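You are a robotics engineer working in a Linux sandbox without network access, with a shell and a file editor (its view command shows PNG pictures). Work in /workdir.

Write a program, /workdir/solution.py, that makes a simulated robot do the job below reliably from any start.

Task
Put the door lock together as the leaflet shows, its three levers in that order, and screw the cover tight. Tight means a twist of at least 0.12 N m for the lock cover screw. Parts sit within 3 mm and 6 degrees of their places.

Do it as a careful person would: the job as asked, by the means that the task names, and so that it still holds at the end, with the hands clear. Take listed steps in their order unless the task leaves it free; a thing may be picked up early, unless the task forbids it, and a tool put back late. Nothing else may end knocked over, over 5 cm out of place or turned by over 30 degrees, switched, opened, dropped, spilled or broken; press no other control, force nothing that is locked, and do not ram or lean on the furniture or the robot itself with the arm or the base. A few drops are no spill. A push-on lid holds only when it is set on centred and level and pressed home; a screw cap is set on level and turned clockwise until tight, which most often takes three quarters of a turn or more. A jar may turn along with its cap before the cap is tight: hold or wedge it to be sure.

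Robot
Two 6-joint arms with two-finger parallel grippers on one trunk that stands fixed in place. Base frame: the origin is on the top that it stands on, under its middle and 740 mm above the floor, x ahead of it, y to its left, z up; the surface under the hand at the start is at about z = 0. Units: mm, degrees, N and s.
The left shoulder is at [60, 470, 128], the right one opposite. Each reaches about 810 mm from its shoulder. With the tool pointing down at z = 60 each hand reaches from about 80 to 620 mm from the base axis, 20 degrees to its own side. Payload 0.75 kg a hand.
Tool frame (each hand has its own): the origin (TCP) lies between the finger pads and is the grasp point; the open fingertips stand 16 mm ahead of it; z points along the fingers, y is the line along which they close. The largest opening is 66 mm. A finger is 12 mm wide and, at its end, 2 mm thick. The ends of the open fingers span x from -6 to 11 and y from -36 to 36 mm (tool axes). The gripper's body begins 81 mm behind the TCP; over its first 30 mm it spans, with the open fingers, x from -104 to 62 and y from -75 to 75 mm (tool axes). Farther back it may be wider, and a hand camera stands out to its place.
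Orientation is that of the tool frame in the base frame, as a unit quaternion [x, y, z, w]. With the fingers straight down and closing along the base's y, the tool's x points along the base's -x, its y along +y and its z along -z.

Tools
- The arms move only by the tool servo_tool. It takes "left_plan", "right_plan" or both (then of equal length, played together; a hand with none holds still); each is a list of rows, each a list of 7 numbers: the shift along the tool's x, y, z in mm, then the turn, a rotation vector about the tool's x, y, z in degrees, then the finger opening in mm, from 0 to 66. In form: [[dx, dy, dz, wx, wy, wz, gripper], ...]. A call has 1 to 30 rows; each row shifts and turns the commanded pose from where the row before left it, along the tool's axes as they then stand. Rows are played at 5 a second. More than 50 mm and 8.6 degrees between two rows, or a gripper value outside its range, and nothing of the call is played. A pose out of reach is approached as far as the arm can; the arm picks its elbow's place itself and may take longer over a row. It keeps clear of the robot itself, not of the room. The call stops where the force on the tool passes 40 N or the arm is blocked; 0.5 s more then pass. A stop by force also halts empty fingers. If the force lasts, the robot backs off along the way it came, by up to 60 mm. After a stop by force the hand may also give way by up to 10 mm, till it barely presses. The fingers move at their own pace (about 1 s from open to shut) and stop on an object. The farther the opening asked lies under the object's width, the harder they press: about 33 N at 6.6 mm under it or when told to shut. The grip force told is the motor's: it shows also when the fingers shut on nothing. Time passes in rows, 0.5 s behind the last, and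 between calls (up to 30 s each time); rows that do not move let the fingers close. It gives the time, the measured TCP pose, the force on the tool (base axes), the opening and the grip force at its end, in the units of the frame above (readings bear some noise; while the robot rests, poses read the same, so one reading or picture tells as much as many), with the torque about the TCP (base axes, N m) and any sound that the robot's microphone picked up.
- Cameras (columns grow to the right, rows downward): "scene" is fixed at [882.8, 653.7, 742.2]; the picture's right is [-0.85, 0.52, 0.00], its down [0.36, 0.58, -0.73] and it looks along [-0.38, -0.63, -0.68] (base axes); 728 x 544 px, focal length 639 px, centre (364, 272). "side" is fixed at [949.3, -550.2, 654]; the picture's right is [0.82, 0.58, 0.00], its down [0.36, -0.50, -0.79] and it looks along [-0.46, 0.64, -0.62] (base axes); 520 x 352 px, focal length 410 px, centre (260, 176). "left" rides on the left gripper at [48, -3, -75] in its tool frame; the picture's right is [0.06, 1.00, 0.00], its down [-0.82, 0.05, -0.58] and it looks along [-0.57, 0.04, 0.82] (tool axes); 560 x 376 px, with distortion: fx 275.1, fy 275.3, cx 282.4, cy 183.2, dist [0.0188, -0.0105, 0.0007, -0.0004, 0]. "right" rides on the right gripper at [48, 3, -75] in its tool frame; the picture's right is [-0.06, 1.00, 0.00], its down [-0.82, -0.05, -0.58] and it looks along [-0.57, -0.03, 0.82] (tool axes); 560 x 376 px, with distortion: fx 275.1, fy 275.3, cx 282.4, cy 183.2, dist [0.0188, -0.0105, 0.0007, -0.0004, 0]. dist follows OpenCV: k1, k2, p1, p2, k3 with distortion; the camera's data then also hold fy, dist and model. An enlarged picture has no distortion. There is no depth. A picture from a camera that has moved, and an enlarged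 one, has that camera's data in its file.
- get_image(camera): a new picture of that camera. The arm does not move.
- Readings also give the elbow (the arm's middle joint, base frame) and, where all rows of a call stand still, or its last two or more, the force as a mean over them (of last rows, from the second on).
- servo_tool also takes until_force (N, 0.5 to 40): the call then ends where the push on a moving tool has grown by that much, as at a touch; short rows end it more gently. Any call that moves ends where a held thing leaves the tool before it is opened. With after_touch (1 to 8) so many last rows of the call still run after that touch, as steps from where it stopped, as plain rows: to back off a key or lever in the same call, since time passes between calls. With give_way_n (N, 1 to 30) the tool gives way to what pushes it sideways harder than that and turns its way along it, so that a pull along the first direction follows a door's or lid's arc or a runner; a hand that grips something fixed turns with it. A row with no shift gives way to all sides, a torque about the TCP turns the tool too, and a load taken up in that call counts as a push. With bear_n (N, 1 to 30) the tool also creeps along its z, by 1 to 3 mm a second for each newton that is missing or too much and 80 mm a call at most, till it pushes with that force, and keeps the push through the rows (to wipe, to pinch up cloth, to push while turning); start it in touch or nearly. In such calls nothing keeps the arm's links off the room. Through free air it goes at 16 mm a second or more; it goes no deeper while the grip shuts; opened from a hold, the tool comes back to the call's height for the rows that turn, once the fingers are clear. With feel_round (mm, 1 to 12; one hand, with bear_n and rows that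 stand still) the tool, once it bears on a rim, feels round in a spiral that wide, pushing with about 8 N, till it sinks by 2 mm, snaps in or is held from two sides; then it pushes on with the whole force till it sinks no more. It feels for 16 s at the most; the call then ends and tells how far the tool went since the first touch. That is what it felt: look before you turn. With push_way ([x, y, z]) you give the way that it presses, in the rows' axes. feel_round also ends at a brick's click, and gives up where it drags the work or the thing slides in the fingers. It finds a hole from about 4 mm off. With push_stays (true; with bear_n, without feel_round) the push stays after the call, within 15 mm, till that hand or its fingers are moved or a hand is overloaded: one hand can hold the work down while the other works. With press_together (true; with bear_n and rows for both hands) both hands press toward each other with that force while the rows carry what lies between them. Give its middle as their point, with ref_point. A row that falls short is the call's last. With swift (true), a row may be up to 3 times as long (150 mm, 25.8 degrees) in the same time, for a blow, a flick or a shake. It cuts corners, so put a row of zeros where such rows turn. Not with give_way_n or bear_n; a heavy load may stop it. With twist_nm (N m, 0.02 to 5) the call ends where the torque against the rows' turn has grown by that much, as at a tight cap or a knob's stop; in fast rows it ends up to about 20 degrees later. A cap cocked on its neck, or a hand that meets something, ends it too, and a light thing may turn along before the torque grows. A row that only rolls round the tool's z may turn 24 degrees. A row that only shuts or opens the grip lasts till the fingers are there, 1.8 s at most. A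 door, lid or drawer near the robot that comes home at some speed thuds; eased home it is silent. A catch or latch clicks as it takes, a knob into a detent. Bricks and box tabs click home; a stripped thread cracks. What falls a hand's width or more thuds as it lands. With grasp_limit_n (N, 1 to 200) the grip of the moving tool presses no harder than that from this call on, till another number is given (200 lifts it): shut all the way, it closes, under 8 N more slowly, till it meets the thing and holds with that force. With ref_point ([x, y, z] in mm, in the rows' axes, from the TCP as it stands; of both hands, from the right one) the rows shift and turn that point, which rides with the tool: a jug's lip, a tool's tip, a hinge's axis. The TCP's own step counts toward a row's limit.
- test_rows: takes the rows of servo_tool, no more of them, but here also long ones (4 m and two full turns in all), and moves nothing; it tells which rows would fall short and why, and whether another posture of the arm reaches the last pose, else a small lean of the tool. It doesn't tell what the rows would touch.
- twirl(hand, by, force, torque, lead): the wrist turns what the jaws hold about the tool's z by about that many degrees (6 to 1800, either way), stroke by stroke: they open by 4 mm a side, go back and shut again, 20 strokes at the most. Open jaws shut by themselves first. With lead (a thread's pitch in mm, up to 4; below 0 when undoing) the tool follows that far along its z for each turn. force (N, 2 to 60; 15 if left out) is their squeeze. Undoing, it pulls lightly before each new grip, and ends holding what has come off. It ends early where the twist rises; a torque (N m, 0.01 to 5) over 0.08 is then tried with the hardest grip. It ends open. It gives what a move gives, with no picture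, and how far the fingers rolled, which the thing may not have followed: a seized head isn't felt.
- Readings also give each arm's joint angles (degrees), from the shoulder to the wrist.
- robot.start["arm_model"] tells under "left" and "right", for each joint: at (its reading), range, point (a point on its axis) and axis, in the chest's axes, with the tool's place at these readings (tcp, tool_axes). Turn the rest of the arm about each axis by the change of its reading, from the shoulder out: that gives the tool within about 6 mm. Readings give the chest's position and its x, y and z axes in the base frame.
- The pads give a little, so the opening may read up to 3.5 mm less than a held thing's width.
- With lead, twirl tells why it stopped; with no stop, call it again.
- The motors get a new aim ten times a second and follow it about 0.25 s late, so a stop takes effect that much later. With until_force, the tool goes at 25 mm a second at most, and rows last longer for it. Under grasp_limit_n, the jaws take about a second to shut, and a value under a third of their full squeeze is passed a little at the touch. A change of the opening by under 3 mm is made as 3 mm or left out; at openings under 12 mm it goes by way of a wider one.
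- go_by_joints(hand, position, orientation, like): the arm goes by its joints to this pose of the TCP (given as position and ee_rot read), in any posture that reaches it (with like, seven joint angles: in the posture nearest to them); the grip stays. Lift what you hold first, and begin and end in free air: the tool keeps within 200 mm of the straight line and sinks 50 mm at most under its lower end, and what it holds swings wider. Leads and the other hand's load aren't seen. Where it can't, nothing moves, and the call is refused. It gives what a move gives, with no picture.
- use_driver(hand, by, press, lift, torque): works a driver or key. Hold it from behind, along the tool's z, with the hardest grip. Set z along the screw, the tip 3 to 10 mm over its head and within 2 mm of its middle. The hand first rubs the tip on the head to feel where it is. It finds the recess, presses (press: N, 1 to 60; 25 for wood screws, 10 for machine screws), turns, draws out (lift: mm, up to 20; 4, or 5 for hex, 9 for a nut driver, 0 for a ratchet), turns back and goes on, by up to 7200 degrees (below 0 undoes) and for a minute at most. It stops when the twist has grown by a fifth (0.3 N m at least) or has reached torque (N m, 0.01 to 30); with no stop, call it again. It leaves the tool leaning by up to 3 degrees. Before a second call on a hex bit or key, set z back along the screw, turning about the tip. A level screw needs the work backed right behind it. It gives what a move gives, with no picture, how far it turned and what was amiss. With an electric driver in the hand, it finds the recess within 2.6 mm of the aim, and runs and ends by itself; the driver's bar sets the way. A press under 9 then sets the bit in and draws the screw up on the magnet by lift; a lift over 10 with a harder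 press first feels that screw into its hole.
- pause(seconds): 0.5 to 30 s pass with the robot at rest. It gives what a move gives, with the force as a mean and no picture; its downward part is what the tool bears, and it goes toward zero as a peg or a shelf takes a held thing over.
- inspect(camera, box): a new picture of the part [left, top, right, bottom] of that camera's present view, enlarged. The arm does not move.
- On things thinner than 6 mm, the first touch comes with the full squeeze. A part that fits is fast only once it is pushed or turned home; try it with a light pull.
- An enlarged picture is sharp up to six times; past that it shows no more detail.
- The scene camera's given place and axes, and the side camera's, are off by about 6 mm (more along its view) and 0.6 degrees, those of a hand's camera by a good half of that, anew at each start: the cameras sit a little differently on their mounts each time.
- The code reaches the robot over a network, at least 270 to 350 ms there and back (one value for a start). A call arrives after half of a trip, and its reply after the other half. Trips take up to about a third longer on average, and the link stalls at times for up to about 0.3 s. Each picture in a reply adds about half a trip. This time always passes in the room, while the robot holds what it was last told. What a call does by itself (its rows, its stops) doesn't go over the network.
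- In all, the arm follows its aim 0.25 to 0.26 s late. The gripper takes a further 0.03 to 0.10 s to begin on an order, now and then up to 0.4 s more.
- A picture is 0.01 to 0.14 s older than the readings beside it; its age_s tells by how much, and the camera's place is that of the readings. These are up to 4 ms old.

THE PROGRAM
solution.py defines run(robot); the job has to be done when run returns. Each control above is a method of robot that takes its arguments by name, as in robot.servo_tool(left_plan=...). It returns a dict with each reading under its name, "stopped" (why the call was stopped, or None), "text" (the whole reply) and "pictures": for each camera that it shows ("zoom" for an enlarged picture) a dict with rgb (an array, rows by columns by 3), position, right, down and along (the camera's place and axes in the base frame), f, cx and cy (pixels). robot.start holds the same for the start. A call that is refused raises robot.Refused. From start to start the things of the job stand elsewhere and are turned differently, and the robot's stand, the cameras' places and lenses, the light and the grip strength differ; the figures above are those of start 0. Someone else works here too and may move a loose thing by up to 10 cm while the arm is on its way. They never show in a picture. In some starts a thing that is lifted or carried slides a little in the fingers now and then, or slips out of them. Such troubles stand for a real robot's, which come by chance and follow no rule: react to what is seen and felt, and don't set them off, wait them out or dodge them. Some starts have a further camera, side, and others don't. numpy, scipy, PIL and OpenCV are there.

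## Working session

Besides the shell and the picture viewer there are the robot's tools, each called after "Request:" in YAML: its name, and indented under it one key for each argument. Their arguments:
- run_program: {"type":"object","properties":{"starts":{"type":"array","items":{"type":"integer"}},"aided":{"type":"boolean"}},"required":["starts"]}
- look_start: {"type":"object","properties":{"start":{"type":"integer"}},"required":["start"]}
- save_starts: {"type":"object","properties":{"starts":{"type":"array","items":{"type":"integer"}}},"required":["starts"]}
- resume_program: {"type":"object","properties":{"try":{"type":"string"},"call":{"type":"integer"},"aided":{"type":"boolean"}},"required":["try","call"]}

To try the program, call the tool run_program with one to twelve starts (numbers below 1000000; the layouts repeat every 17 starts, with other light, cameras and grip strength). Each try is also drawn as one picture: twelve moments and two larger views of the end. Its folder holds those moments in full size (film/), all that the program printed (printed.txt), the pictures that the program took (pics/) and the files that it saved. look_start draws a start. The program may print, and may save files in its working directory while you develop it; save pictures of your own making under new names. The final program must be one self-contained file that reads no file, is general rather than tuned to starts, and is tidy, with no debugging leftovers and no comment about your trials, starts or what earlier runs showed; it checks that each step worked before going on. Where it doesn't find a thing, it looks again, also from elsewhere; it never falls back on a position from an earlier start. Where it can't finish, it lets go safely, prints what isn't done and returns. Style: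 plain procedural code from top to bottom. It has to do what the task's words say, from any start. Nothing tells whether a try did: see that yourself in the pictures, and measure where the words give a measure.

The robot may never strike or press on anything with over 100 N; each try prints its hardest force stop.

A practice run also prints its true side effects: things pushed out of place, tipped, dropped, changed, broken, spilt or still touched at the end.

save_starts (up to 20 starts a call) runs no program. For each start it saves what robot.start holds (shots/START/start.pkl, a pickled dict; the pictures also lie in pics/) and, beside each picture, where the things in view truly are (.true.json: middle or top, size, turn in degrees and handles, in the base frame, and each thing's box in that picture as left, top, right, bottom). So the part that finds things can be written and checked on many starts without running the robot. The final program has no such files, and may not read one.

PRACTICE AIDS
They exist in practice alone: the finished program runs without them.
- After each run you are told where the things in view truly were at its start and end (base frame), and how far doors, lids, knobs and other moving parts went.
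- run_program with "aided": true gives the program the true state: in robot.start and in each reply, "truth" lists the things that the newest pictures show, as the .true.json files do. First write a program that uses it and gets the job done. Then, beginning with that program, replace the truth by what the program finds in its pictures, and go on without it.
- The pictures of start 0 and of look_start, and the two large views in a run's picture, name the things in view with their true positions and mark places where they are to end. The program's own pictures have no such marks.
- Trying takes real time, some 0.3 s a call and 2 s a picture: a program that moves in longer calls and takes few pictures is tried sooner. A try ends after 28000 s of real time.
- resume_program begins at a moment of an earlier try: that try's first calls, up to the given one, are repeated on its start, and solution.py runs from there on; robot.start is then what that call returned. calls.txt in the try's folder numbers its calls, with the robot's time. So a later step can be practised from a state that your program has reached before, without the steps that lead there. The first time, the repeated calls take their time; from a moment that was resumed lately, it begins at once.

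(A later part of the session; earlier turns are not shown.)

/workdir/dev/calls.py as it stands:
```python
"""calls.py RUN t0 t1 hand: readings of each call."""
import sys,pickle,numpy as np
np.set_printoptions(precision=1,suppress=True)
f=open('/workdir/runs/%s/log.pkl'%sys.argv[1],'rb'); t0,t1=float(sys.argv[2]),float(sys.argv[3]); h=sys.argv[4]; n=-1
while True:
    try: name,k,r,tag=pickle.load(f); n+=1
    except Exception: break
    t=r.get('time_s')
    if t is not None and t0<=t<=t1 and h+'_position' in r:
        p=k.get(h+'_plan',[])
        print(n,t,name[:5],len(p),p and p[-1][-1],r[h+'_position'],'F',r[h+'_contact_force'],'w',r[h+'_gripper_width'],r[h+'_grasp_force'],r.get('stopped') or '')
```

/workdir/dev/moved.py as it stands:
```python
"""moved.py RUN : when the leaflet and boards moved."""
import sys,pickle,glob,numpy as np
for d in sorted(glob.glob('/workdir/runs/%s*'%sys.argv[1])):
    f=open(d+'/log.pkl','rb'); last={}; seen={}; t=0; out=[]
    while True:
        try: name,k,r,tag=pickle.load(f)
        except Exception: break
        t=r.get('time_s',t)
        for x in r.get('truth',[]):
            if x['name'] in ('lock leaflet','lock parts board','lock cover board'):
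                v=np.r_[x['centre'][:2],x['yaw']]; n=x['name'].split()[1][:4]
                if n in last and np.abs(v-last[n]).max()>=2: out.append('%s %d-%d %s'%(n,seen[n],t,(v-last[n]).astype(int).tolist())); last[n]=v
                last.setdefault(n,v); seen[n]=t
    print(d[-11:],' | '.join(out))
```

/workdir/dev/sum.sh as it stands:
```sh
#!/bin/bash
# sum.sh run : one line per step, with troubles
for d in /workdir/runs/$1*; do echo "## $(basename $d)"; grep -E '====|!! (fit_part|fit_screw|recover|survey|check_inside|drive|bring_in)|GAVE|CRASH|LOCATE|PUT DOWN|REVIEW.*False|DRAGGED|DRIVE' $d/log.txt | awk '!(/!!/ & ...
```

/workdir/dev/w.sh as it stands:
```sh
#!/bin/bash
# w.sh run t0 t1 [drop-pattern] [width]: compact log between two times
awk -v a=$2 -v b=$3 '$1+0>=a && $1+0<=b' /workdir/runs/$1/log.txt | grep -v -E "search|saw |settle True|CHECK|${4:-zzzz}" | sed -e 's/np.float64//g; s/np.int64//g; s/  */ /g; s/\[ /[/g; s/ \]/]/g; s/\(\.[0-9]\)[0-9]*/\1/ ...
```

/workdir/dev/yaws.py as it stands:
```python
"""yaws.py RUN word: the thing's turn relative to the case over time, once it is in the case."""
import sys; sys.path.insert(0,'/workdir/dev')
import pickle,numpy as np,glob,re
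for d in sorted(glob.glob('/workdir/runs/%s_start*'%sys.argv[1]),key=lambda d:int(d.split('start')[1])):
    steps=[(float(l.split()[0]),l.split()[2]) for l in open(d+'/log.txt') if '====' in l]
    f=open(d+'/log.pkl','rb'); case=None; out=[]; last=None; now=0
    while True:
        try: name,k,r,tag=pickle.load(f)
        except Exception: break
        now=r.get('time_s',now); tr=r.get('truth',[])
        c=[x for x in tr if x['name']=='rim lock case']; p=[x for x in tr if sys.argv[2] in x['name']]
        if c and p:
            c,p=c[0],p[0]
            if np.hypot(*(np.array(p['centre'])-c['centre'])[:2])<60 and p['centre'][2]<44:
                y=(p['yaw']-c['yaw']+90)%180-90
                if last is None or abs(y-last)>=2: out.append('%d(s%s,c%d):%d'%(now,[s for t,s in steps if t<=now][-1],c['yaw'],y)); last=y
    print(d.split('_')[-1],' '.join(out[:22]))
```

Request:
run_program:
  starts: [188,193,194,195,196,197,198,199,200,201,202,203]
  aided: true

```text
start 188: the program ran to its end; ended at 1636 s after 1092 calls; force stops 0; side effects: none; picture: runs/035_start188/film.png
truly, at the start (base frame, mm): rim lock case middle [441.0, -27.0, 25.0], turned 94.0 degrees; latch bolt middle [370.0, -244.0, 16.0], turned -81.0 degrees; latch spring middle [434.0, -394.0, 5.0], turned -4.0 degrees; spindle follower middle [507.0, -259.0, 17.0], turned 126.0 degrees; dead bolt middle [495.0, -170.0, 17.0], turned 166.0 degrees; brass lock lever middle [533.0, -330.0, 19.0], turned 84.0 degrees; blued lock lever middle [488.0, -325.0, 19.0], turned 84.0 degrees; copper lock lever middle [577.0, -334.0, 19.0], turned 84.0 degrees; lock cover middle [552.0, 199.0, 23.0], turned -59.0 degrees; lock cover screw middle [451.0, 340.0, 12.0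], turned 77.0 degrees; lock cover screw middle [436.0, 218.0, 13.0], turned -137.0 degrees; lock leaflet middle [200.0, 57.0, 133.0], turned 92.0 degrees; lock parts board middle [478.0, -271.0, 9.0], turned 84.0 degrees; short screwdriver middle [392.0, 279.0, 57.0], turned -71.0 degrees; lock cover board middle [478.0, 242.0, 23.0], turned 103.0 degrees
truly, at the end (base frame, mm): rim lock case middle [415.0, 55.0, 25.0], turned -169.0 degrees; latch bolt middle [449.0, 40.0, 35.0], turned -168.0 degrees; spindle follower middle [413.0, 52.0, 36.0], turned 52.0 degrees; dead bolt middle [435.0, 86.0, 36.0], turned -168.0 degrees; brass lock lever middle [414.0, 81.0, 33.0], turned -170.0 degrees; blued lock lever middle [414.0, 81.0, 36.0], turned -170.0 degrees; copper lock lever middle [414.0, 80.0, 39.0], turned -171.0 degrees; lock cover middle [414.0, 55.0, 51.0], turned -168.0 degrees; lock cover screw middle [359.0, 56.0, 43.0], turned 45.0 degrees; lock cover screw middle [446.0, 59.0, 43.0], turned -112.0 degrees; short screwdriver middle [392.0, 287.0, 57.0], turned -85.0 degrees; lock parts board middle [479.0, -272.0, 9.0], turned 84.0 degrees; lock cover board middle [477.0, 248.0, 23.0], turned 102.0 degrees

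start 193: the program ran to its end; ended at 1787 s after 1102 calls; force stops 0; side effects: none; picture: runs/035_start193/film.png
truly, at the start (base frame, mm): rim lock case middle [508.0, 24.0, 25.0], turned -168.0 degrees; latch bolt middle [329.0, -244.0, 16.0], turned -160.0 degrees; latch spring middle [539.0, -228.0, 14.0], turned 97.0 degrees; spindle follower middle [528.0, -152.0, 17.0], turned -92.0 degrees; dead bolt middle [401.0, -149.0, 17.0], turned 129.0 degrees; brass lock lever middle [522.0, -293.0, 19.0], turned 73.0 degrees; blued lock lever middle [479.0, -280.0, 19.0], turned 73.0 degrees; copper lock lever middle [565.0, -306.0, 19.0], turned 73.0 degrees; lock cover middle [537.0, 288.0, 24.0], turned 92.0 degrees; lock cover screw middle [595.0, 173.0, 4.0], turned -160.0 degrees; lock cover screw middle [464.0, 365.0, 13.0], turned 82.0 degrees; short screwdriver middle [401.0, 341.0, 57.0], turned -83.0 degrees; lock leaflet middle [192.0, 141.0, 133.0], turned 93.0 degrees; lock cover board middle [477.0, 287.0, 23.0], turned 92.0 degrees
truly, at the end (base frame, mm): rim lock case middle [400.0, 121.0, 25.0], turned 177.0 degrees; latch bolt middle [431.0, 97.0, 35.0], turned 177.0 degrees; spindle follower middle [398.0, 118.0, 36.0], turned 50.0 degrees; dead bolt middle [427.0, 146.0, 36.0], turned 177.0 degrees; brass lock lever middle [407.0, 146.0, 33.0], turned 175.0 degrees; blued lock lever middle [407.0, 146.0, 36.0], turned 175.0 degrees; copper lock lever middle [407.0, 145.0, 39.0], turned 175.0 degrees; lock cover middle [400.0, 120.0, 51.0], turned 178.0 degrees; lock cover screw middle [347.0, 135.0, 43.0], turned 161.0 degrees; lock cover screw middle [432.0, 117.0, 43.0], turned -13.0 degrees; short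 screwdriver middle [400.0, 355.0, 57.0], turned -110.0 degrees; lock cover board middle [474.0, 297.0, 23.0], turned 89.0 degrees; laser level middle [230.0, 870.0, 95.0], turned -90.0 degrees; lock parts board middle [482.0, -226.0, 9.0], turned 73.0 degrees

start 194: the program ran to its end; ended at 1962 s after 1295 calls; force stops 0; side effects: none; picture: runs/035_start194/film.png
truly, at the start (base frame, mm): rim lock case middle [528.0, 20.0, 25.0], turned -164.0 degrees; latch bolt middle [380.0, -155.0, 16.0], turned 2.0 degrees; latch spring middle [587.0, -212.0, 14.0], turned 63.0 degrees; spindle follower middle [432.0, -224.0, 17.0], turned -103.0 degrees; dead bolt middle [432.0, -342.0, 8.0], turned -3.0 degrees; brass lock lever middle [514.0, -280.0, 19.0], turned 85.0 degrees; blued lock lever middle [469.0, -276.0, 19.0], turned 85.0 degrees; copper lock lever middle [559.0, -284.0, 19.0], turned 85.0 degrees; lock cover middle [519.0, 302.0, 23.0], turned -92.0 degrees; lock cover screw middle [603.0, 299.0, 13.0], turned 54.0 degrees; lock cover screw middle [521.0, 176.0, 13.0], turned 151.0 degrees; lock leaflet middle [181.0, 124.0, 133.0], turned 86.0 degrees; short screwdriver middle [397.0, 308.0, 57.0], turned -80.0 degrees; lock cover board middle [476.0, 258.0, 23.0], turned 95.0 degrees; lock parts board middle [459.0, -223.0, 9.0], turned 85.0 degrees
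truly, at the end (base frame, mm): rim lock case middle [388.0, 69.0, 25.0], turned 37.0 degrees; latch bolt middle [350.0, 67.0, 35.0], turned 37.0 degrees; spindle follower middle [389.0, 72.0, 36.0], turned -95.0 degrees; dead bolt middle [383.0, 32.0, 36.0], turned 37.0 degrees; brass lock lever middle [400.0, 45.0, 33.0], turned 37.0 degrees; blued lock lever middle [400.0, 45.0, 36.0], turned 37.0 degrees; copper lock lever middle [401.0, 44.0, 39.0], turned 39.0 degrees; lock cover middle [388.0, 69.0, 51.0], turned 37.0 degrees; lock cover screw middle [439.0, 92.0, 43.0], turned -23.0 degrees; lock cover screw middle [362.0, 52.0, 43.0], turned 2.0 degrees; short screwdriver middle [395.0, 344.0, 57.0], turned -101.0 degrees; laser level middle [230.0, 870.0, 95.0], turned -90.0 degrees; lock cover board middle [470.0, 286.0, 23.0], turned 89.0 degrees; lock parts board middle [459.0, -223.0, 9.0], turned 85.0 degrees

start 195: the program ran to its end; ended at 1376 s after 901 calls; force stops 0; side effects: none; picture: runs/035_start195/film.png
truly, at the start (base frame, mm): rim lock case middle [475.0, 86.0, 25.0], turned -3.0 degrees; latch bolt middle [254.0, -174.0, 7.0], turned -102.0 degrees; latch spring middle [508.0, -115.0, 14.0], turned -130.0 degrees; spindle follower middle [461.0, -128.0, 17.0], turned 4.0 degrees; dead bolt middle [578.0, -127.0, 18.0], turned -25.0 degrees; brass lock lever middle [562.0, -253.0, 19.0], turned 93.0 degrees; blued lock lever middle [518.0, -255.0, 19.0], turned 93.0 degrees; copper lock lever middle [607.0, -250.0, 19.0], turned 93.0 degrees; lock cover middle [555.0, 308.0, 24.0], turned 118.0 degrees; lock cover screw middle [444.0, 319.0, 13.0], turned -111.0 degrees; lock cover screw middle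 [455.0, 359.0, 13.0], turned -97.0 degrees; lock leaflet middle [198.0, 134.0, 133.0], turned 99.0 degrees; short screwdriver middle [408.0, 416.0, 57.0], turned -86.0 degrees; lock cover board middle [481.0, 358.0, 23.0], turned 89.0 degrees
truly, at the end (base frame, mm): rim lock case middle [400.0, 142.0, 25.0], turned 96.0 degrees; latch bolt middle [382.0, 108.0, 35.0], turned 96.0 degrees; latch spring middle [370.0, 175.0, 33.0], turned -83.0 degrees; spindle follower middle [398.0, 144.0, 36.0], turned -39.0 degrees; dead bolt middle [428.0, 119.0, 36.0], turned 96.0 degrees; brass lock lever middle [427.0, 140.0, 33.0], turned 96.0 degrees; blued lock lever middle [427.0, 140.0, 36.0], turned 96.0 degrees; copper lock lever middle [427.0, 140.0, 39.0], turned 96.0 degrees; lock cover middle [399.0, 143.0, 51.0], turned 96.0 degrees; lock cover screw middle [407.0, 197.0, 43.0], turned 58.0 degrees; lock cover screw middle [401.0, 110.0, 43.0], turned 58.0 degrees; short screwdriver middle [407.0, 415.0, 57.0], turned -116.0 degrees; lock cover board middle [480.0, 358.0, 23.0], turned 89.0 degrees; laser level middle [230.0, 920.0, 95.0], turned -90.0 degrees; lock parts board middle [500.0, -204.0, 9.0], turned 93.0 degrees
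truly, parts that move: laser level switch turns from -10 (shut) to 10 (open) degrees: -10 at the start, -10 to -10 on the way, -10 at the end

start 196: the program ran to its end; ended at 1438 s after 922 calls; force stops 0; side effects: none; picture: runs/035_start196/film.png
truly, at the start (base frame, mm): rim lock case middle [436.0, 15.0, 25.0], turned 174.0 degrees; latch bolt middle [322.0, -321.0, 12.0], turned 40.0 degrees; latch spring middle [536.0, -286.0, 14.0], turned 74.0 degrees; spindle follower middle [591.0, -296.0, 17.0], turned 15.0 degrees; dead bolt middle [483.0, -199.0, 17.0], turned 156.0 degrees; brass lock lever middle [534.0, -355.0, 19.0], turned 83.0 degrees; blued lock lever middle [490.0, -350.0, 19.0], turned 83.0 degrees; copper lock lever middle [579.0, -360.0, 19.0], turned 83.0 degrees; lock cover middle [576.0, 269.0, 23.0], turned -57.0 degrees; lock cover screw middle [460.0, 282.0, 13.0], turned -68.0 degrees; lock cover screw middle [453.0, 250.0, 13.0], turned 174.0 degrees; lock leaflet middle [192.0, 66.0, 133.0], turned 84.0 degrees; lock parts board middle [481.0, -296.0, 9.0], turned 83.0 degrees; short screwdriver middle [430.0, 335.0, 57.0], turned -101.0 degrees; lock cover board middle [485.0, 260.0, 23.0], turned 73.0 degrees
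truly, at the end (base frame, mm): rim lock case middle [407.0, 69.0, 25.0], turned 175.0 degrees; latch bolt middle [437.0, 44.0, 35.0], turned 175.0 degrees; latch spring middle [367.0, 45.0, 33.0], turned -5.0 degrees; spindle follower middle [405.0, 67.0, 36.0], turned -138.0 degrees; dead bolt middle [434.0, 93.0, 36.0], turned 175.0 degrees; brass lock lever middle [414.0, 94.0, 33.0], turned 174.0 degrees; blued lock lever middle [414.0, 94.0, 36.0], turned 174.0 degrees; copper lock lever middle [414.0, 94.0, 39.0], turned 175.0 degrees; lock cover middle [406.0, 69.0, 51.0], turned 176.0 degrees; short screwdriver middle [426.0, 335.0, 57.0], turned -132.0 degrees; laser level middle [230.0, 820.0, 95.0], turned -90.0 degrees; lock parts board middle [481.0, -296.0, 9.0], turned 83.0 degrees; lock cover board middle [481.0, 260.0, 23.0], turned 73.0 degrees

start 197: the program ran to its end; ended at 2340 s after 1610 calls; force stops 0; side effects: none; picture: runs/035_start197/film.png
truly, at the start (base frame, mm): rim lock case middle [509.0, 35.0, 25.0], turned -40.0 degrees; latch bolt middle [308.0, -267.0, 13.0], turned -3.0 degrees; latch spring middle [393.0, -154.0, 14.0], turned 18.0 degrees; spindle follower middle [408.0, -230.0, 17.0], turned -81.0 degrees; dead bolt middle [439.0, -182.0, 17.0], turned 94.0 degrees; brass lock lever middle [525.0, -293.0, 19.0], turned 94.0 degrees; blued lock lever middle [480.0, -296.0, 19.0], turned 94.0 degrees; copper lock lever middle [570.0, -289.0, 19.0], turned 94.0 degrees; lock cover middle [566.0, 372.0, 22.0], turned -26.0 degrees; lock cover screw middle [588.0, 260.0, 13.0], turned -56.0 degrees; lock cover screw middle [441.0, 369.0, 13.0], turned 135.0 degrees; short screwdriver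 middle [389.0, 356.0, 57.0], turned -76.0 degrees; lock leaflet middle [200.0, 142.0, 133.0], turned 89.0 degrees; lock cover board middle [471.0, 312.0, 23.0], turned 99.0 degrees; lock parts board middle [461.0, -245.0, 9.0], turned 94.0 degrees
truly, at the end (base frame, mm): rim lock case middle [471.0, 71.0, 25.0], turned 18.0 degrees; latch bolt middle [433.0, 81.0, 35.0], turned 18.0 degrees; spindle follower middle [472.0, 73.0, 36.0], turned 65.0 degrees; dead bolt middle [454.0, 38.0, 36.0], turned 17.0 degrees; brass lock lever middle [474.0, 44.0, 33.0], turned 18.0 degrees; blued lock lever middle [474.0, 44.0, 36.0], turned 18.0 degrees; copper lock lever middle [474.0, 44.0, 39.0], turned 18.0 degrees; lock cover middle [471.0, 70.0, 51.0], turned 18.0 degrees; lock cover screw middle [526.0, 76.0, 45.0], turned -65.0 degrees; lock cover screw middle [440.0, 63.0, 44.0], turned 112.0 degrees; short screwdriver middle [389.0, 366.0, 57.0], turned -78.0 degrees; laser level middle [230.0, 870.0, 95.0], turned -90.0 degrees; lock cover board middle [470.0, 319.0, 23.0], turned 97.0 degrees; lock parts board middle [461.0, -245.0, 9.0], turned 94.0 degrees
GAVE UP fitting the second screw the second screw is not where it was

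start 198: the program ran to its end; ended at 1770 s after 1185 calls; force stops 0; side effects: none; picture: runs/035_start198/film.png
truly, at the start (base frame, mm): rim lock case middle [422.0, 34.0, 25.0], turned -79.0 degrees; latch bolt middle [379.0, -313.0, 16.0], turned 0.0 degrees; latch spring middle [610.0, -134.0, 14.0], turned 73.0 degrees; spindle follower middle [466.0, -146.0, 17.0], turned -25.0 degrees; dead bolt middle [606.0, -189.0, 17.0], turned 1.0 degrees; brass lock lever middle [535.0, -270.0, 19.0], turned 87.0 degrees; blued lock lever middle [490.0, -268.0, 19.0], turned 87.0 degrees; copper lock lever middle [580.0, -272.0, 19.0], turned 87.0 degrees; lock cover middle [540.0, 252.0, 23.0], turned -153.0 degrees; lock cover screw middle [418.0, 189.0, 13.0], turned -112.0 degrees; lock cover screw middle [425.0, 325.0, 13.0], turned 85.0 degrees; short screwdriver middle [380.0, 339.0, 57.0], turned -84.0 degrees; lock leaflet middle [196.0, -62.0, 133.0], turned 92.0 degrees; lock cover board middle [455.0, 284.0, 23.0], turned 91.0 degrees; lock parts board middle [477.0, -215.0, 9.0], turned 87.0 degrees
truly, at the end (base frame, mm): rim lock case middle [398.0, 57.0, 25.0], turned 99.0 degrees; latch bolt middle [381.0, 22.0, 35.0], turned 99.0 degrees; latch spring middle [365.0, 89.0, 33.0], turned 99.0 degrees; spindle follower middle [395.0, 58.0, 36.0], turned 145.0 degrees; dead bolt middle [427.0, 35.0, 36.0], turned 99.0 degrees; brass lock lever middle [423.0, 56.0, 33.0], turned 98.0 degrees; blued lock lever middle [423.0, 56.0, 36.0], turned 98.0 degrees; copper lock lever middle [423.0, 56.0, 39.0], turned 98.0 degrees; lock cover middle [397.0, 57.0, 51.0], turned 99.0 degrees; lock cover screw middle [401.0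, 25.0, 43.0], turned -36.0 degrees; lock cover screw middle [400.0, 112.0, 43.0], turned -16.0 degrees; short screwdriver middle [381.0, 335.0, 57.0], turned -106.0 degrees; laser level middle [230.0, 870.0, 95.0], turned -90.0 degrees; lock cover board middle [456.0, 281.0, 23.0], turned 91.0 degrees; lock parts board middle [477.0, -215.0, 9.0], turned 87.0 degrees

start 199: the program ran to its end; ended at 1255 s after 835 calls; force stops 0; side effects: none; picture: runs/035_start199/film.png
truly, at the start (base frame, mm): rim lock case middle [423.0, 36.0, 25.0], turned 3.0 degrees; latch bolt middle [372.0, -265.0, 16.0], turned 130.0 degrees; latch spring middle [578.0, -179.0, 15.0], turned 177.0 degrees; spindle follower middle [514.0, -122.0, 9.0], turned 90.0 degrees; dead bolt middle [574.0, -129.0, 16.0], turned 61.0 degrees; brass lock lever middle [560.0, -290.0, 19.0], turned 88.0 degrees; blued lock lever middle [515.0, -289.0, 19.0], turned 88.0 degrees; copper lock lever middle [605.0, -291.0, 19.0], turned 88.0 degrees; lock cover middle [606.0, 211.0, 17.0], turned 105.0 degrees; lock cover screw middle [461.0, 348.0, 13.0], turned -175.0 degrees; lock cover screw middle [441.0, 232.0, 13.0], turned -109.0 degrees; lock leaflet middle [179.0, 10.0, 133.0], turned 90.0 degrees; short screwdriver middle [391.0, 325.0, 57.0], turned -82.0 degrees; lock cover board middle [468.0, 271.0, 23.0], turned 92.0 degrees; lock parts board middle [501.0, -236.0, 9.0], turned 88.0 degrees
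truly, at the end (base frame, mm): rim lock case middle [365.0, 61.0, 25.0], turned 95.0 degrees; latch bolt middle [346.0, 27.0, 35.0], turned 95.0 degrees; latch spring middle [335.0, 95.0, 33.0], turned -85.0 degrees; spindle follower middle [363.0, 63.0, 36.0], turned 140.0 degrees; dead bolt middle [393.0, 37.0, 36.0], turned 96.0 degrees; brass lock lever middle [391.0, 58.0, 33.0], turned 94.0 degrees; blued lock lever middle [391.0, 58.0, 36.0], turned 94.0 degrees; copper lock lever middle [390.0, 58.0, 39.0], turned 93.0 degrees; lock cover middle [365.0, 60.0, 51.0], turned 96.0 degrees; lock cover screw middle [372.0, 116.0, 43.0], turned -48.0 degrees; lock cover screw middle [366.0, 29.0, 43.0], turned 33.0 degrees; short screwdriver middle [394.0, 324.0, 57.0], turned -112.0 degrees; laser level middle [230.0, 870.0, 95.0], turned -90.0 degrees; lock cover board middle [470.0, 269.0, 23.0], turned 92.0 degrees; lock parts board middle [501.0, -236.0, 9.0], turned 88.0 degrees

start 200: the program ran to its end; ended at 1748 s after 1082 calls; force stops 1, the hardest at 49 N; side effects: none; picture: runs/035_start200/film.png
truly, at the start (base frame, mm): rim lock case middle [520.0, 28.0, 25.0], turned -80.0 degrees; latch bolt middle [352.0, -331.0, 16.0], turned -20.0 degrees; latch spring middle [545.0, -221.0, 14.0], turned 2.0 degrees; spindle follower middle [634.0, -249.0, 8.0], turned 78.0 degrees; dead bolt middle [387.0, -247.0, 20.0], turned 157.0 degrees; brass lock lever middle [518.0, -303.0, 19.0], turned 81.0 degrees; blued lock lever middle [474.0, -296.0, 19.0], turned 81.0 degrees; copper lock lever middle [562.0, -310.0, 19.0], turned 81.0 degrees; lock cover middle [566.0, 251.0, 20.0], turned 144.0 degrees; lock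 cover screw middle [404.0, 299.0, 13.0], turned -161.0 degrees; lock cover screw middle [439.0, 189.0, 4.0], turned -121.0 degrees; lock leaflet middle [163.0, -50.0, 133.0], turned 90.0 degrees; short screwdriver middle [386.0, 369.0, 57.0], turned -92.0 degrees; lock cover board middle [453.0, 303.0, 23.0], turned 83.0 degrees
truly, at the end (base frame, mm): rim lock case middle [374.0, 73.0, 25.0], turned 71.0 degrees; latch bolt middle [343.0, 50.0, 35.0], turned 71.0 degrees; spindle follower middle [372.0, 76.0, 36.0], turned -64.0 degrees; dead bolt middle [389.0, 40.0, 36.0], turned 71.0 degrees; brass lock lever middle [396.0, 60.0, 33.0], turned 70.0 degrees; blued lock lever middle [395.0, 60.0, 36.0], turned 69.0 degrees; copper lock lever middle [395.0, 60.0, 39.0], turned 69.0 degrees; lock cover middle [374.0, 73.0, 51.0], turned 71.0 degrees; lock cover screw middle [361.0, 44.0, 43.0], turned 123.0 degrees; lock cover screw middle [402.0, 120.0, 43.0], turned 10.0 degrees; short screwdriver middle [384.0, 370.0, 57.0], turned -107.0 degrees; lock cover board middle [452.0, 303.0, 23.0], turned 83.0 degrees; laser level middle [230.0, 870.0, 95.0], turned -90.0 degrees; lock parts board middle [467.0, -243.0, 9.0], turned 81.0 degrees

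start 201: the program ran to its end; ended at 1547 s after 992 calls; force stops 0; side effects: none; picture: runs/035_start201/film.png
truly, at the start (base frame, mm): rim lock case middle [506.0, 77.0, 25.0], turned 175.0 degrees; latch bolt middle [357.0, -243.0, 16.0], turned 89.0 degrees; latch spring middle [589.0, -177.0, 14.0], turned -76.0 degrees; spindle follower middle [472.0, -178.0, 17.0], turned 107.0 degrees; dead bolt middle [377.0, -82.0, 18.0], turned -153.0 degrees; brass lock lever middle [514.0, -251.0, 19.0], turned 83.0 degrees; blued lock lever middle [469.0, -245.0, 19.0], turned 83.0 degrees; copper lock lever middle [559.0, -256.0, 19.0], turned 83.0 degrees; lock cover middle [597.0, 352.0, 20.0], turned -50.0 degrees; lock cover screw middle [463.0, 359.0, 13.0], turned 27.0 degrees; lock cover screw middle [438.0, 386.0, 13.0], turned -34.0 degrees; lock leaflet middle [179.0, 39.0, 133.0], turned 96.0 degrees; lock parts board middle [460.0, -192.0, 9.0], turned 83.0 degrees; short screwdriver middle [403.0, 433.0, 57.0], turned -87.0 degrees; lock cover board middle [476.0, 373.0, 23.0], turned 88.0 degrees
truly, at the end (base frame, mm): rim lock case middle [371.0, 119.0, 25.0], turned 89.0 degrees; latch bolt middle [349.0, 87.0, 35.0], turned 89.0 degrees; latch spring middle [345.0, 156.0, 33.0], turned -91.0 degrees; spindle follower middle [369.0, 121.0, 36.0], turned 135.0 degrees; dead bolt middle [397.0, 93.0, 36.0], turned 89.0 degrees; brass lock lever middle [399.0, 113.0, 33.0], turned 92.0 degrees; blued lock lever middle [398.0, 114.0, 36.0], turned 91.0 degrees; copper lock lever middle [398.0, 114.0, 39.0], turned 90.0 degrees; lock cover middle [371.0, 120.0, 51.0], turned 89.0 degrees; lock cover screw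 middle [369.0, 87.0, 43.0], turned 70.0 degrees; short screwdriver middle [402.0, 434.0, 57.0], turned -117.0 degrees; lock cover board middle [474.0, 374.0, 23.0], turned 88.0 degrees; laser level middle [230.0, 920.0, 95.0], turned -90.0 degrees; lock parts board middle [462.0, -192.0, 9.0], turned 83.0 degrees

start 202: the program ran to its end; ended at 2176 s after 1492 calls; force stops 0; side effects: none; picture: runs/035_start202/film.png
truly, at the start (base frame, mm): rim lock case middle [499.0, 16.0, 25.0], turned -15.0 degrees; latch bolt middle [242.0, -247.0, 7.0], turned -94.0 degrees; latch spring middle [394.0, -162.0, 14.0], turned -56.0 degrees; spindle follower middle [462.0, -157.0, 17.0], turned -58.0 degrees; dead bolt middle [490.0, -225.0, 20.0], turned -159.0 degrees; brass lock lever middle [531.0, -310.0, 19.0], turned 91.0 degrees; blued lock lever middle [486.0, -311.0, 19.0], turned 91.0 degrees; copper lock lever middle [576.0, -308.0, 19.0], turned 91.0 degrees; lock cover middle [551.0, 375.0, 21.0], turned -85.0 degrees; lock cover screw middle [520.0, 228.0, 13.0], turned -35.0 degrees; lock cover screw middle [582.0, 262.0, 13.0], turned -54.0 degrees; lock leaflet middle [199.0, 60.0, 133.0], turned 86.0 degrees; short screwdriver middle [402.0, 351.0, 57.0], turned -82.0 degrees; lock cover board middle [479.0, 298.0, 23.0], turned 93.0 degrees
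truly, at the end (base frame, mm): rim lock case middle [320.0, 130.0, 28.0], turned -68.0 degrees; latch bolt middle [329.0, 167.0, 39.0], turned -68.0 degrees; latch spring middle [359.0, 106.0, 36.0], turned -68.0 degrees; spindle follower middle [323.0, 129.0, 39.0], turned -31.0 degrees; dead bolt middle [287.0, 143.0, 38.0], turned -68.0 degrees; brass lock lever middle [294.0, 124.0, 35.0], turned -66.0 degrees; blued lock lever middle [294.0, 124.0, 38.0], turned -68.0 degrees; copper lock lever middle [294.0, 124.0, 41.0], turned -68.0 degrees; lock cover middle [320.0, 130.0, 54.0], turned -68.0 degrees; lock cover screw middle [398.0, 569.0, 4.0], turned 178.0 degrees; lock cover screw middle [310.0, 160.0, 47.0], turned -19.0 degrees; short screwdriver middle [405.0, 388.0, 57.0], turned -88.0 degrees; lock cover board middle [476.0, 327.0, 23.0], turned 86.0 degrees; laser level middle [230.0, 870.0, 95.0], turned -90.0 degrees; lock parts board middle [469.0, -259.0, 9.0], turned 91.0 degrees
truly, parts that move: laser level switch turns from -10 (shut) to 10 (open) degrees: -10 at the start, -10 to -10 on the way, -10 at the end
GAVE UP fitting the first screw the first screw does not go down into its seat

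start 203: the program ran to its end; ended at 1577 s after 974 calls; force stops 0; side effects: none; picture: runs/035_start203/film.png
truly, at the start (base frame, mm): rim lock case middle [440.0, 33.0, 25.0], turned 12.0 degrees; latch bolt middle [329.0, -243.0, 15.0], turned 143.0 degrees; latch spring middle [585.0, -164.0, 14.0], turned 9.0 degrees; spindle follower middle [504.0, -227.0, 17.0], turned 28.0 degrees; dead bolt middle [441.0, -256.0, 25.0], turned 113.0 degrees; brass lock lever middle [554.0, -265.0, 19.0], turned 113.0 degrees; blued lock lever middle [512.0, -282.0, 19.0], turned 113.0 degrees; copper lock lever middle [595.0, -247.0, 19.0], turned 113.0 degrees; lock cover middle [604.0, 376.0, 21.0], turned -146.0 degrees; lock cover screw middle [483.0, 307.0, 13.0], turned -29.0 degrees; lock cover screw middle [548.0, 195.0, 4.0], turned -64.0 degrees; lock leaflet middle [177.0, 83.0, 133.0], turned 89.0 degrees; short screwdriver middle [421.0, 347.0, 57.0], turned -78.0 degrees; lock cover board middle [501.0, 300.0, 23.0], turned 97.0 degrees
truly, at the end (base frame, mm): rim lock case middle [376.0, 81.0, 25.0], turned 89.0 degrees; latch bolt middle [354.0, 49.0, 35.0], turned 89.0 degrees; latch spring middle [350.0, 117.0, 33.0], turned 89.0 degrees; spindle follower middle [375.0, 83.0, 36.0], turned -43.0 degrees; dead bolt middle [402.0, 54.0, 36.0], turned 89.0 degrees; brass lock lever middle [401.0, 75.0, 33.0], turned 88.0 degrees; blued lock lever middle [401.0, 75.0, 36.0], turned 88.0 degrees; copper lock lever middle [401.0, 75.0, 39.0], turned 88.0 degrees; lock cover middle [376.0, 81.0, 51.0], turned 90.0 degrees; lock cover screw middle [374.0, 49.0, 43.0], turned 110.0 degrees; lock cover screw middle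 [389.0, 135.0, 43.0], turned 127.0 degrees; short screwdriver middle [418.0, 348.0, 57.0], turned -109.0 degrees; laser level middle [230.0, 870.0, 95.0], turned -90.0 degrees; lock cover board middle [498.0, 301.0, 23.0], turned 97.0 degrees; lock parts board middle [478.0, -240.0, 9.0], turned 113.0 degrees
```

```bash
cd /workdir; dev/sum.sh 035 | cut -c1-420; python dev/yaws.py 035 follower | cut -c1-250
```

```text
## 035_start188
0 =0 finding the parts|131 =1 latch|194 DRAGGED [406.63 -28.9 92.95]|263 =2 follower|311 =3 spring|370 =4 dead bolt|393 !! bring_in the right arm was stopped: stopped in row 6 (right han|393 LOCATE dead bolt [ 497.74 -170.79 42.99]|460 =5 brass lever|506 =6 blued lever|530 !! bring_in the right arm was stopped: stopped in row 6 (right han|530 LOCATE blued lever [ 493.13 -323.15 53.54]|585 =7 copper lever|633 =8 cover
## 035_start193
0 =0 finding the parts|114 =1 latch|181 DRAGGED [438.6 30.78 124.81]|237 DRAGGED [415.69 20.76 76.31]|301 =2 follower|352 =3 spring|364 !! bring_in the spring is not where it was|364 LOCATE spring [ 539.79 -229.11 14. ]|439 =4 dead bolt|498 =5 brass lever|556 =6 blued lever|585 !! bring_in the right arm was stopped: stopped in row 6 (right han|585 LOCATE blued lever [ 490.75 -126.23 68.09]|641 =7 copper lever|693 =8 
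## 035_start194
0 =0 finding the parts|121 =1 latch|202 DRAGGED [508.46 43.8 131.91]|247 DRAGGED [354.85 9.78 89.53]|346 =2 follower|404 =3 spring|461 REVIEW spring False [ 4.71 -0.48 2.45 0.06 2.17 0.51]|551 DRAGGED [387.61 87.95 4.02]|557 =4 dead bolt|605 DRAGGED [381.85 1.74 1.09]|668 =5 brass lever|724 =6 blued lever|782 =7 copper lever|841 =8 cover|882 DRAGGED [377.89 68.65 2.9 ]|894 LOCATE spring [409.92 97.97 34.39]|969 =9 fi
## 035_start195
0 =0 finding the parts|99 =1 latch|188 DRAGGED [417.62 16.14 99.39]|266 =2 follower|316 =3 spring|373 =4 dead bolt|442 =5 brass lever|497 =6 blued lever|549 =7 copper lever|613 =8 cover|674 DRAGGED [407.86 135.36 94.59]|751 =9 first screw|962 =10 second screw|1005 PUT DOWN second screw [400. 609.46 3.55 0. 76. ]|1023 LOCATE second screw [399.25 611.05 3.3 ]|1231 =11 tightening the screws|1290 DRIVE first screw twist 
## 035_start196
0 =0 finding the parts|128 =1 latch|190 DRAGGED [396.95 -60.28 174.23]|251 =2 follower|320 =3 spring|378 =4 dead bolt|445 =5 brass lever|494 =6 blued lever|549 =7 copper lever|599 =8 cover|645 DRAGGED [406.94 59.75 175.2 ]|743 =9 first screw|781 PUT DOWN first screw [420. 505.37 2.47 0. 76. ]|795 LOCATE first screw [420.06 506.14 2.9 ]|998 !! fit_screw the left arm was stopped: stopped in row 13 (left han|1003 =10 se
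## 035_start197
0 =0 finding the parts|200 =1 latch|264 DRAGGED [416.24 -26.67 5.61]|320 =2 follower|386 =3 spring|406 PUT DOWN spring [ 410. -402.17 5.5 105. 180. ]|419 LOCATE spring [ 409.98 -402.07 5.23]|483 =4 dead bolt|539 =5 brass lever|589 =6 blued lever|637 =7 copper lever|693 =8 cover|740 DRAGGED [419.45 106.79 6.05]|777 DRAGGED [418.14 132.4 5.96]|868 =9 first screw|1119 =10 second screw|1154 DRAGGED [438.44 68.29 12.61]|1
## 035_start198
0 =0 finding the parts|255 =1 latch|320 DRAGGED [457.75 -28.06 -0.93]|380 =2 follower|435 =3 spring|514 =4 dead bolt|579 =5 brass lever|632 =6 blued lever|683 =7 copper lever|738 =8 cover|814 DRAGGED [377.43 52.45 88.44]|828 LOCATE latch [350.87 21.57 29.91]|889 =9 first screw|952 DRAGGED [381.65 27.98 90.28]|1004 PUT DOWN first screw [410. 539.49 3.83 0. 76. ]|1023 LOCATE first screw [411.55 538.24 4.41]|1058 DRAGGE
## 035_start199
0 =0 finding the parts|80 =1 latch|156 DRAGGED [407.99 -23.24 13.16]|226 =2 follower|288 =3 spring|339 =4 dead bolt|386 =5 brass lever|441 =6 blued lever|487 =7 copper lever|545 =8 cover|604 DRAGGED [374.34 57.91 93.33]|687 =9 first screw|726 PUT DOWN first screw [420. 533.69 4.56 0. 76. ]|740 LOCATE first screw [418.4 533.69 4.36]|932 =10 second screw|1111 !! fit_screw the left arm was stopped: stopped in row 15 (le
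## 035_start200
0 =0 finding the parts|205 =1 latch|270 DRAGGED [385.39 -29.87 -2.53]|340 =2 follower|365 PUT DOWN follower [ 410. -395.47 12.21 0. 105. ]|379 LOCATE follower [ 410. -395.78 12.36]|447 !! bring_in the follower is not where it was|447 LOCATE follower [ 411.12 -398.37 8.27]|529 !! bring_in the right arm was stopped: stopped in row 1 (right han|559 PUT DOWN follower [ 404.63 -382.51 11.52 45. 90. ]|572 LOCATE follower [
## 035_start201
0 =0 finding the parts|108 =1 latch|186 DRAGGED [387.91 82.73 112.26]|219 DRAGGED [376.69 70.95 89.9 ]|278 =2 follower|330 =3 spring|384 =4 dead bolt|413 PUT DOWN dead bolt [ 410. -390.02 0.5 0. 0. ]|430 LOCATE dead bolt [ 409.94 -389.84 1.33]|490 =5 brass lever|543 REVIEW brass lever False [ 0.42 -0.17 7.68 -9.43 -6.6 -1.2 ]|600 !! bring_in the brass lever offers the left hand no grip|600 LOCATE brass lever [403.57 
## 035_start202
0 =0 finding the parts|140 =1 latch|217 DRAGGED [427.48 -51.9 1.96]|283 =2 follower|333 =3 spring|388 =4 dead bolt|443 =5 brass lever|491 REVIEW brass lever False [-4.56 -0.8 6.14 2.95 7.94 0.06]|541 !! bring_in the brass lever offers the right hand no grip|541 LOCATE brass lever [418.82 -81.05 34.17]|546 =6 blued lever|597 =7 copper lever|644 =8 cover|703 DRAGGED [402.73 80.13 90.29]|726 LOCATE follower [401.34 81.8
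## 035_start203
0 =0 finding the parts|210 =1 latch|272 DRAGGED [402.3 -37.73 13.26]|328 =2 follower|384 =3 spring|437 =4 dead bolt|498 =5 brass lever|555 =6 blued lever|607 =7 copper lever|649 =8 cover|728 DRAGGED [379.75 74.07 88.04]|805 =9 first screw|844 PUT DOWN first screw [410. 554.26 2.59 0. 76. ]|861 LOCATE first screw [411.14 552.29 2.82]|1054 =10 second screw|1067 !! bring_in the second screw lies otherwise than it seemed
start188 301(s2,c94):46 307(s2,c94):48 957(s9,c-165):41
start193 335(s2,c77):45 779(s8,c122):43 818(s8,c160):27 892(s8,c-180):46 1580(s10,c177):53
start194 379(s2,c88):46 531(s3,c0):48
start195 295(s2,c100):46
start196 301(s2,c175):45 626(s8,c174):47
start197 364(s2,c6):45 633(s6,c5):47
start198 412(s2,c-2):45 788(s8,c33):47 801(s8,c62):45 943(s9,c90):47
start199 264(s2,c14):45
start200 687(s2,c-2):45
start201 311(s2,c90):44 375(s3,c90):46
start202 322(s2,c2):46 685(s8,c44):37 764(s8,c91):46 1305(s9,c-112):51 1338(s9,c-85):45 1368(s9,c-74):47 1431(s9,c-70):43 1464(s9,c-68):37
start203 368(s2,c13):46 1273(s10,c86):48
```

```bash
cd /workdir; python dev/moved.py 035 | cut -c1-330; grep -h -e DRAG -e '====' -e '!!' runs/035_start202/log.txt | cut -c1-130 | head -50
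```

```text
35_start188 cove 913-915 [-1, 2, 0] | cove 1111-1115 [-1, 2, 0] | cove 1448-1452 [1, 2, -1]
35_start193 part 614-615 [3, 0, 0] | cove 821-824 [-1, 2, -1] | cove 1254-1258 [-1, 2, -1] | cove 1516-1520 [0, 2, 0] | cove 1566-1570 [1, 2, -1] | cove 1664-1666 [-1, 2, 0]
35_start194 cove 543-545 [-1, 4, -1] | leaf 1373-1375 [-7, 2, -1] | leaf 1375-1377 [-4, 1, -1] | leaf 1379-1382 [-10, 2, -1] | cove 1672-1675 [0, 3, -1] | cove 1701-1704 [-1, 4, -1] | cove 1704-1706 [-1, 4, 0] | cove 1706-1708 [-3, 13, -3]
35_start195 
35_start196 cove 1023-1024 [-2, -1, 0] | cove 1421-1424 [-2, 1, 0]
35_start197 cove 767-770 [-1, 2, -1] | cove 770-772 [0, 2, 0] | cove 1091-1095 [0, 3, -1] | leaf 1735-1749 [-3, -6, 1] | leaf 1785-1787 [-1, -2, 0]
35_start198 leaf 472-476 [-3, -1, -1] | leaf 479-482 [-2, 0, 0] | cove 1001-1002 [2, -5, 0] | cove 1347-1349 [0, 2, 0]
35_start199 cove 956-957 [4, -3, 0] | cove 1131-1133 [-2, 1, 0]
35_start200 
35_start201 part 348-349 [2, 0, 0] | cove 1422-1425 [-2, 1, 0]
35_start202 cove 1089-1092 [0, 2, 0] | cove 1118-1120 [0, 2, -1] | leaf 1136-1140 [-38, -5, 6] | cove 1136-1140 [-4, 9, -2] | cove 1183-1186 [1, 7, -2] | cove 1186-1188 [1, 2, 0] | cove 1191-1193 [0, 2, 0] | cove 1299-1301 [-1, 2, -1] | leaf 1425-1427 [-3, 0, 0] | leaf 1427-1431 [-20, -3, 3] | cove 1460-1462 [0, 3, -1]
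35_start203 cove 1440-1443 [-3, 1, 0]
   0.0 ==== 0 finding the parts real 0
 140.6 ==== 1 fitting the latch real 437
 170.4 DRAG right case [503.38  11.95 -15.  ] -> [423.38 -48.05   3.  ] 8
 217.1 DRAGGED [427.48 -51.9    1.96]
 283.3 ==== 2 fitting the follower real 683
 333.9 ==== 3 fitting the spring real 736
 388.1 ==== 4 fitting the dead bolt real 798
 443.2 ==== 5 fitting the brass lever real 852
 541.6 !! rake the brass lever offers the right hand no grip
 541.6 !! bring_in the brass lever offers the right hand no grip
 541.6 !! fit_part the brass lever offers the right hand no grip
 546.3 ==== 6 fitting the blued lever real 1005
 597.3 ==== 7 fitting the copper lever real 1071
 644.3 ==== 8 fitting the cover real 1146
 644.3 DRAG right case [422.41 -64.21   0.1 ] -> [402.41  79.79  90.1 ] 15
 703.1 DRAGGED [402.73  80.13  90.29]
 849.5 ==== 9 fitting the first screw real 1523
1140.3 !! run_down the case is not where it was
1140.3 !! fit_screw the case is not where it was
1151.0 DRAG left cover [385.15  40.04  65.95] -> [395.15  88.04  83.95] 6
1202.7 !! drag_case the case is not where it was
1202.7 !! fit_screw the case is not where it was
1227.5 !! review the first screw is not where it was
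1227.5 !! run_down the first screw is not where it was
1227.5 !! fit_screw the first screw is not where it was
1259.3 !! grasp the fingers did not get hold of the first screw
1259.3 !! bring_in the fingers did not get hold of the first screw
1259.3 !! fit_part the fingers did not get hold of the first screw
1259.3 !! fit_screw the fingers did not get hold of the first screw
1278.2 !! grasp the fingers did not get hold of the first screw
1278.2 !! bring_in the fingers did not get hold of the first screw
1278.2 !! fit_part the fingers did not get hold of the first screw
1278.2 !! fit_screw the fingers did not get hold of the first screw
1305.0 !! send the left arm was stopped: stopped in row 4 (left hand): the held thing left the tool; the commanded pose is now the
1305.0 !! send the left arm was stopped: stopped in row 4 (left hand): the held thing left the tool; the commanded pose is now the
1305.0 !! play the left arm was stopped: stopped in row 4 (left hand): the held thing left the tool; the commanded pose is now the
1305.0 !! put_down the left arm was stopped: stopped in row 4 (left hand): the held thing left the tool; the commanded pose is now
1305.0 !! bring_in the left arm was stopped: stopped in row 4 (left hand): the held thing left the tool; the commanded pose is now
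1305.0 !! fit_part the left arm was stopped: stopped in row 4 (left hand): the held thing left the tool; the commanded pose is now
1305.0 !! fit_screw the left arm was stopped: stopped in row 4 (left hand): the held thing left the tool; the commanded pose is no
1338.3 !! send the left arm was stopped: stopped in row 8 (left hand): the held thing left the tool; the commanded pose is now the
1338.3 !! send the left arm was stopped: stopped in row 8 (left hand): the held thing left the tool; the commanded pose is now the
1338.3 !! play the left arm was stopped: stopped in row 8 (left hand): the held thing left the tool; the commanded pose is now the
1338.3 !! bring_in the left arm was stopped: stopped in row 8 (left hand): the held thing left the tool; the commanded pose is now
1338.3 !! fit_part the left arm was stopped: stopped in row 8 (left hand): the held thing left the tool; the commanded pose is now
1338.3 !! fit_screw the left arm was stopped: stopped in row 8 (left hand): the held thing left the tool; the commanded pose is no
1368.3 !! send the left arm was stopped: stopped in row 7 (left hand): the held thing left the tool; the commanded pose is now the
1368.3 !! send the left arm was stopped: stopped in row 7 (left hand): the held thing left the tool; the commanded pose is now the
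1368.3 !! play the left arm was stopped: stopped in row 7 (left hand): the held thing left the tool; the commanded pose is now the
1368.3 !! bring_in the left arm was stopped: stopped in row 7 (left hand): the held thing left the tool; the commanded pose is now
```

```bash
cd /workdir; dev/w.sh 035_start202 985 1260 | grep -v -e search -e sink | cut -c1-210 | head -80
```

```text
989 #245 first screw left True 
989 #246 case left True 
989 #247 cover scene True 
989 #248 first screw scene True 
989 #249 cover side True 
989 #250 first screw side False share 0 len 0
989 #251 cover right True 
989 #252 first screw right True 
989 #253 first screw left True 
989 #254 cover left False share 0 len 0
989 at seat first screw [-3.1 0.9 1.2 -0.1 0.9 -0.4] ('TRUE', [0, -0.4, 0], 'tilt', 0)
999 #255 case left True 
999 #256 first screw left True 
999 #257 case scene True 
999 #258 first screw scene True 
999 #259 case side True 
999 #260 first screw side False share 0 len 0
999 #261 case right True 
999 #262 first screw right True 
999 REVIEW first screw True [-1.7 -0 0.5 0.6 4.5 -0.7]
1011 #263 cover left True 
1014 #264 cover left True 
1021 stroke 310 w 7.8 z 46.5 [([399, 53, 48], 115, 0)] ([401, 85, 25], 91, 0)
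1026 #265 cover left True 
1041 stroke 310 w 7.8 z 47.3 [([397, 54, 47], 172, 0)] ([399, 86, 25], 89, 0)
1046 #266 cover left True 
1054 stroke 310 w 7.8 z 47.6 [([393, 56, 46], -132, 0)] ([397, 88, 25], 87, 0)
1060 #267 cover left True 
1075 settle False calls 12 [0.7 0.8 1.1 0.1 -0.1 0]
1080 stroke 310 w 8 z 46.4 [([392, 57, 46], -75, 0)] ([396, 89, 25], 87, 0)
1085 #268 cover left True 
1092 stroke 310 w 7.8 z 46.5 [([389, 58, 45], -13, 0)] ([394, 90, 25], 85, 0)
1098 #269 cover left True 
1108 stroke 310 w 7.8 z 46.7 [([389, 58, 44], 50, 0)] ([393, 90, 25], 85, 0)
1113 #270 cover left True 
1130 settle False calls 12 [-2.8 -4.3 0.5 -0.3 -0 -0.7]
1135 stroke 310 w 7.8 z 46.6 [([387, 61, 44], 121, 0)] ([392, 93, 25], 85, 0)
1140 #271 cover left False share 0.1 len 1204
1140 !! run_down the case is not where it was
1140 !! fit_screw the case is not where it was
1145 LOCATE case [396.3 86.6 0]
1151 ENTER #272 case left [385.1 40 0 65.9 0.]
1151 best_grip left cover 1.3 w 22.2 37 lean 10 [2. 1.3 5]
1151 best_grip right cover 2.9 w 22.2 37 lean 30 [4. 2. 5.5]
1151 DRAG left cover [385.1 40 65.9] -> [395.1 88 83.9] 6
1163 #273 cover left True 
1165 #274 cover left True 
1176 grasp left [388.8 25 49.8] F [0.3 0.3 5.9] M [-0.1 0 0] w 21.8 33.1 None
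1178 drag step [-3 15.6 16] case [385.7 37.7 80] F [-0.6 -9.2 -1.7]
1178 #275 case scene True 
1181 drag step [16.3 9.7 4.6] case [399.1 61.4 71.9] F [-9.9 0.5 0.9]
1181 #276 case scene True 
1183 drag step [8.4 4.2 -3.1] case [407.2 65.8 60.5] F [-2.5 -10.7 -0.2]
1183 #277 case scene True 
1186 drag step [0.7 29 -2.9] case [407.9 94.1 57.4] F [4.1 -12.4 -2.2]
1186 #278 case scene True 
1188 drag step [-2.4 2.8 -2.3] case [405.6 95.3 55.4] F [6.1 -12.2 -2.7]
1188 #279 case scene True 
1191 drag step [-0.6 0.5 -1] case [405.4 95.5 55.2] F [8.1 -11.6 -2.5]
1191 #280 case scene True 
1193 drag step [-2.3 1.1 -1.1] case [403.2 96.6 54.7] F [6.3 -7.2 -4.6]
1193 #281 case scene True 
1195 drag step [-0.5 0.3 -0.3] case [402.8 97 54.4] F [1.1 1.1 7.2]
1195 #282 case scene True 
1197 drag step [-0 0 -0.4] case [403 96.9 54.1] F [-4.1 7.9 3.3]
1197 #283 case scene True 
1202 #284 case left False share 0.4 len 1345
1202 !! drag_case the case is not where it was
1202 !! fit_screw the case is not where it was
1202 LOCATE case [402.9 96.9 0.4]
1208 ENTER #285 case left [405.2 96.1 0 54.6 0]
1215 #286 cover left True 
1217 #287 cover left True 
1227 #288 case left True 
1227 #289 first screw left False share 0 len 1038
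1227 !! review the first screw is not where it was
1227 !! run_down the first screw is not where it was
1227 !! fit_screw the first screw is not where it was
1227 LOCATE first screw [382.8 72 36.9]
1234 #290 case left True 
```

```bash
cd /workdir; python dev/calls.py 035_start202 1106 1141 left | cut -c1-190
```

```text
697 1108.6 servo 15 0.0 [390.2, 66.3, 63.9] F [2.8, -3.2, 6.3] w 7.8 32.6 
698 1109.8 servo 1 17.0 [388.8, 64.0, 63.6] F [3.3, -4.1, 5.0] w 16.8 0.0 
699 1113.6 servo 15 17.0 [385.5, 58.1, 63.8] F [2.0, -6.3, -0.2] w 17.2 1.7 
701 1115.7 servo 3 17.0 [385.1, 58.6, 63.8] F [7.2, -14.4, -1.8] w 17.0 1.2 
702 1117.2 servo 3 17.0 [385.0, 58.9, 64.0] F [3.5, -10.2, -2.1] w 17.0 0.2 
703 1118.6 servo 3 17.0 [385.0, 59.3, 64.3] F [5.2, -13.7, -3.1] w 16.8 0.1 
704 1120.0 servo 3 17.0 [385.0, 60.6, 64.6] F [6.1, -13.1, -1.8] w 17.0 0.5 
705 1121.3 servo 2 17.0 [385.7, 61.7, 65.5] F [-1.1, -4.4, -0.7] w 16.5 0.2 
706 1122.5 servo 2 17.0 [385.6, 62.0, 65.3] F [4.5, -13.4, -1.3] w 16.5 0.2 
707 1123.8 servo 2 17.0 [385.6, 62.0, 65.4] F [1.2, -9.0, 2.4] w 16.8 0.0 
708 1125.0 servo 2 17.0 [392.6, 73.5, 64.0] F [-1.3, -2.5, 4.5] w 17.2 1.3 
709 1126.2 servo 2 17.0 [392.7, 73.4, 63.9] F [-4.4, 0.0, 5.0] w 17.5 2.5 
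710 1127.5 servo 2 17.0 [392.7, 73.2, 63.7] F [2.6, -4.2, 1.7] w 17.2 1.2 
711 1128.7 servo 2 17.0 [393.1, 71.9, 63.9] F [-7.9, 5.6, 1.9] w 17.2 1.3 
712 1130.0 servo 2 17.0 [393.1, 71.6, 63.7] F [2.5, -5.7, 0.9] w 17.2 1.4 
713 1131.4 servo 1 0.0 [389.4, 69.9, 63.8] F [0.0, -3.7, -0.3] w 7.8 33.6 
714 1135.3 servo 15 0.0 [388.6, 68.8, 63.8] F [-0.7, -3.9, 0.4] w 7.8 33.5 
715 1136.5 servo 1 17.0 [392.1, 71.7, 63.7] F [0.3, -2.5, -0.7] w 17.0 0.7 
716 1140.3 servo 15 17.0 [391.7, 72.5, 64.4] F [-3.0, 2.9, -5.3] w 17.8 2.8 
```

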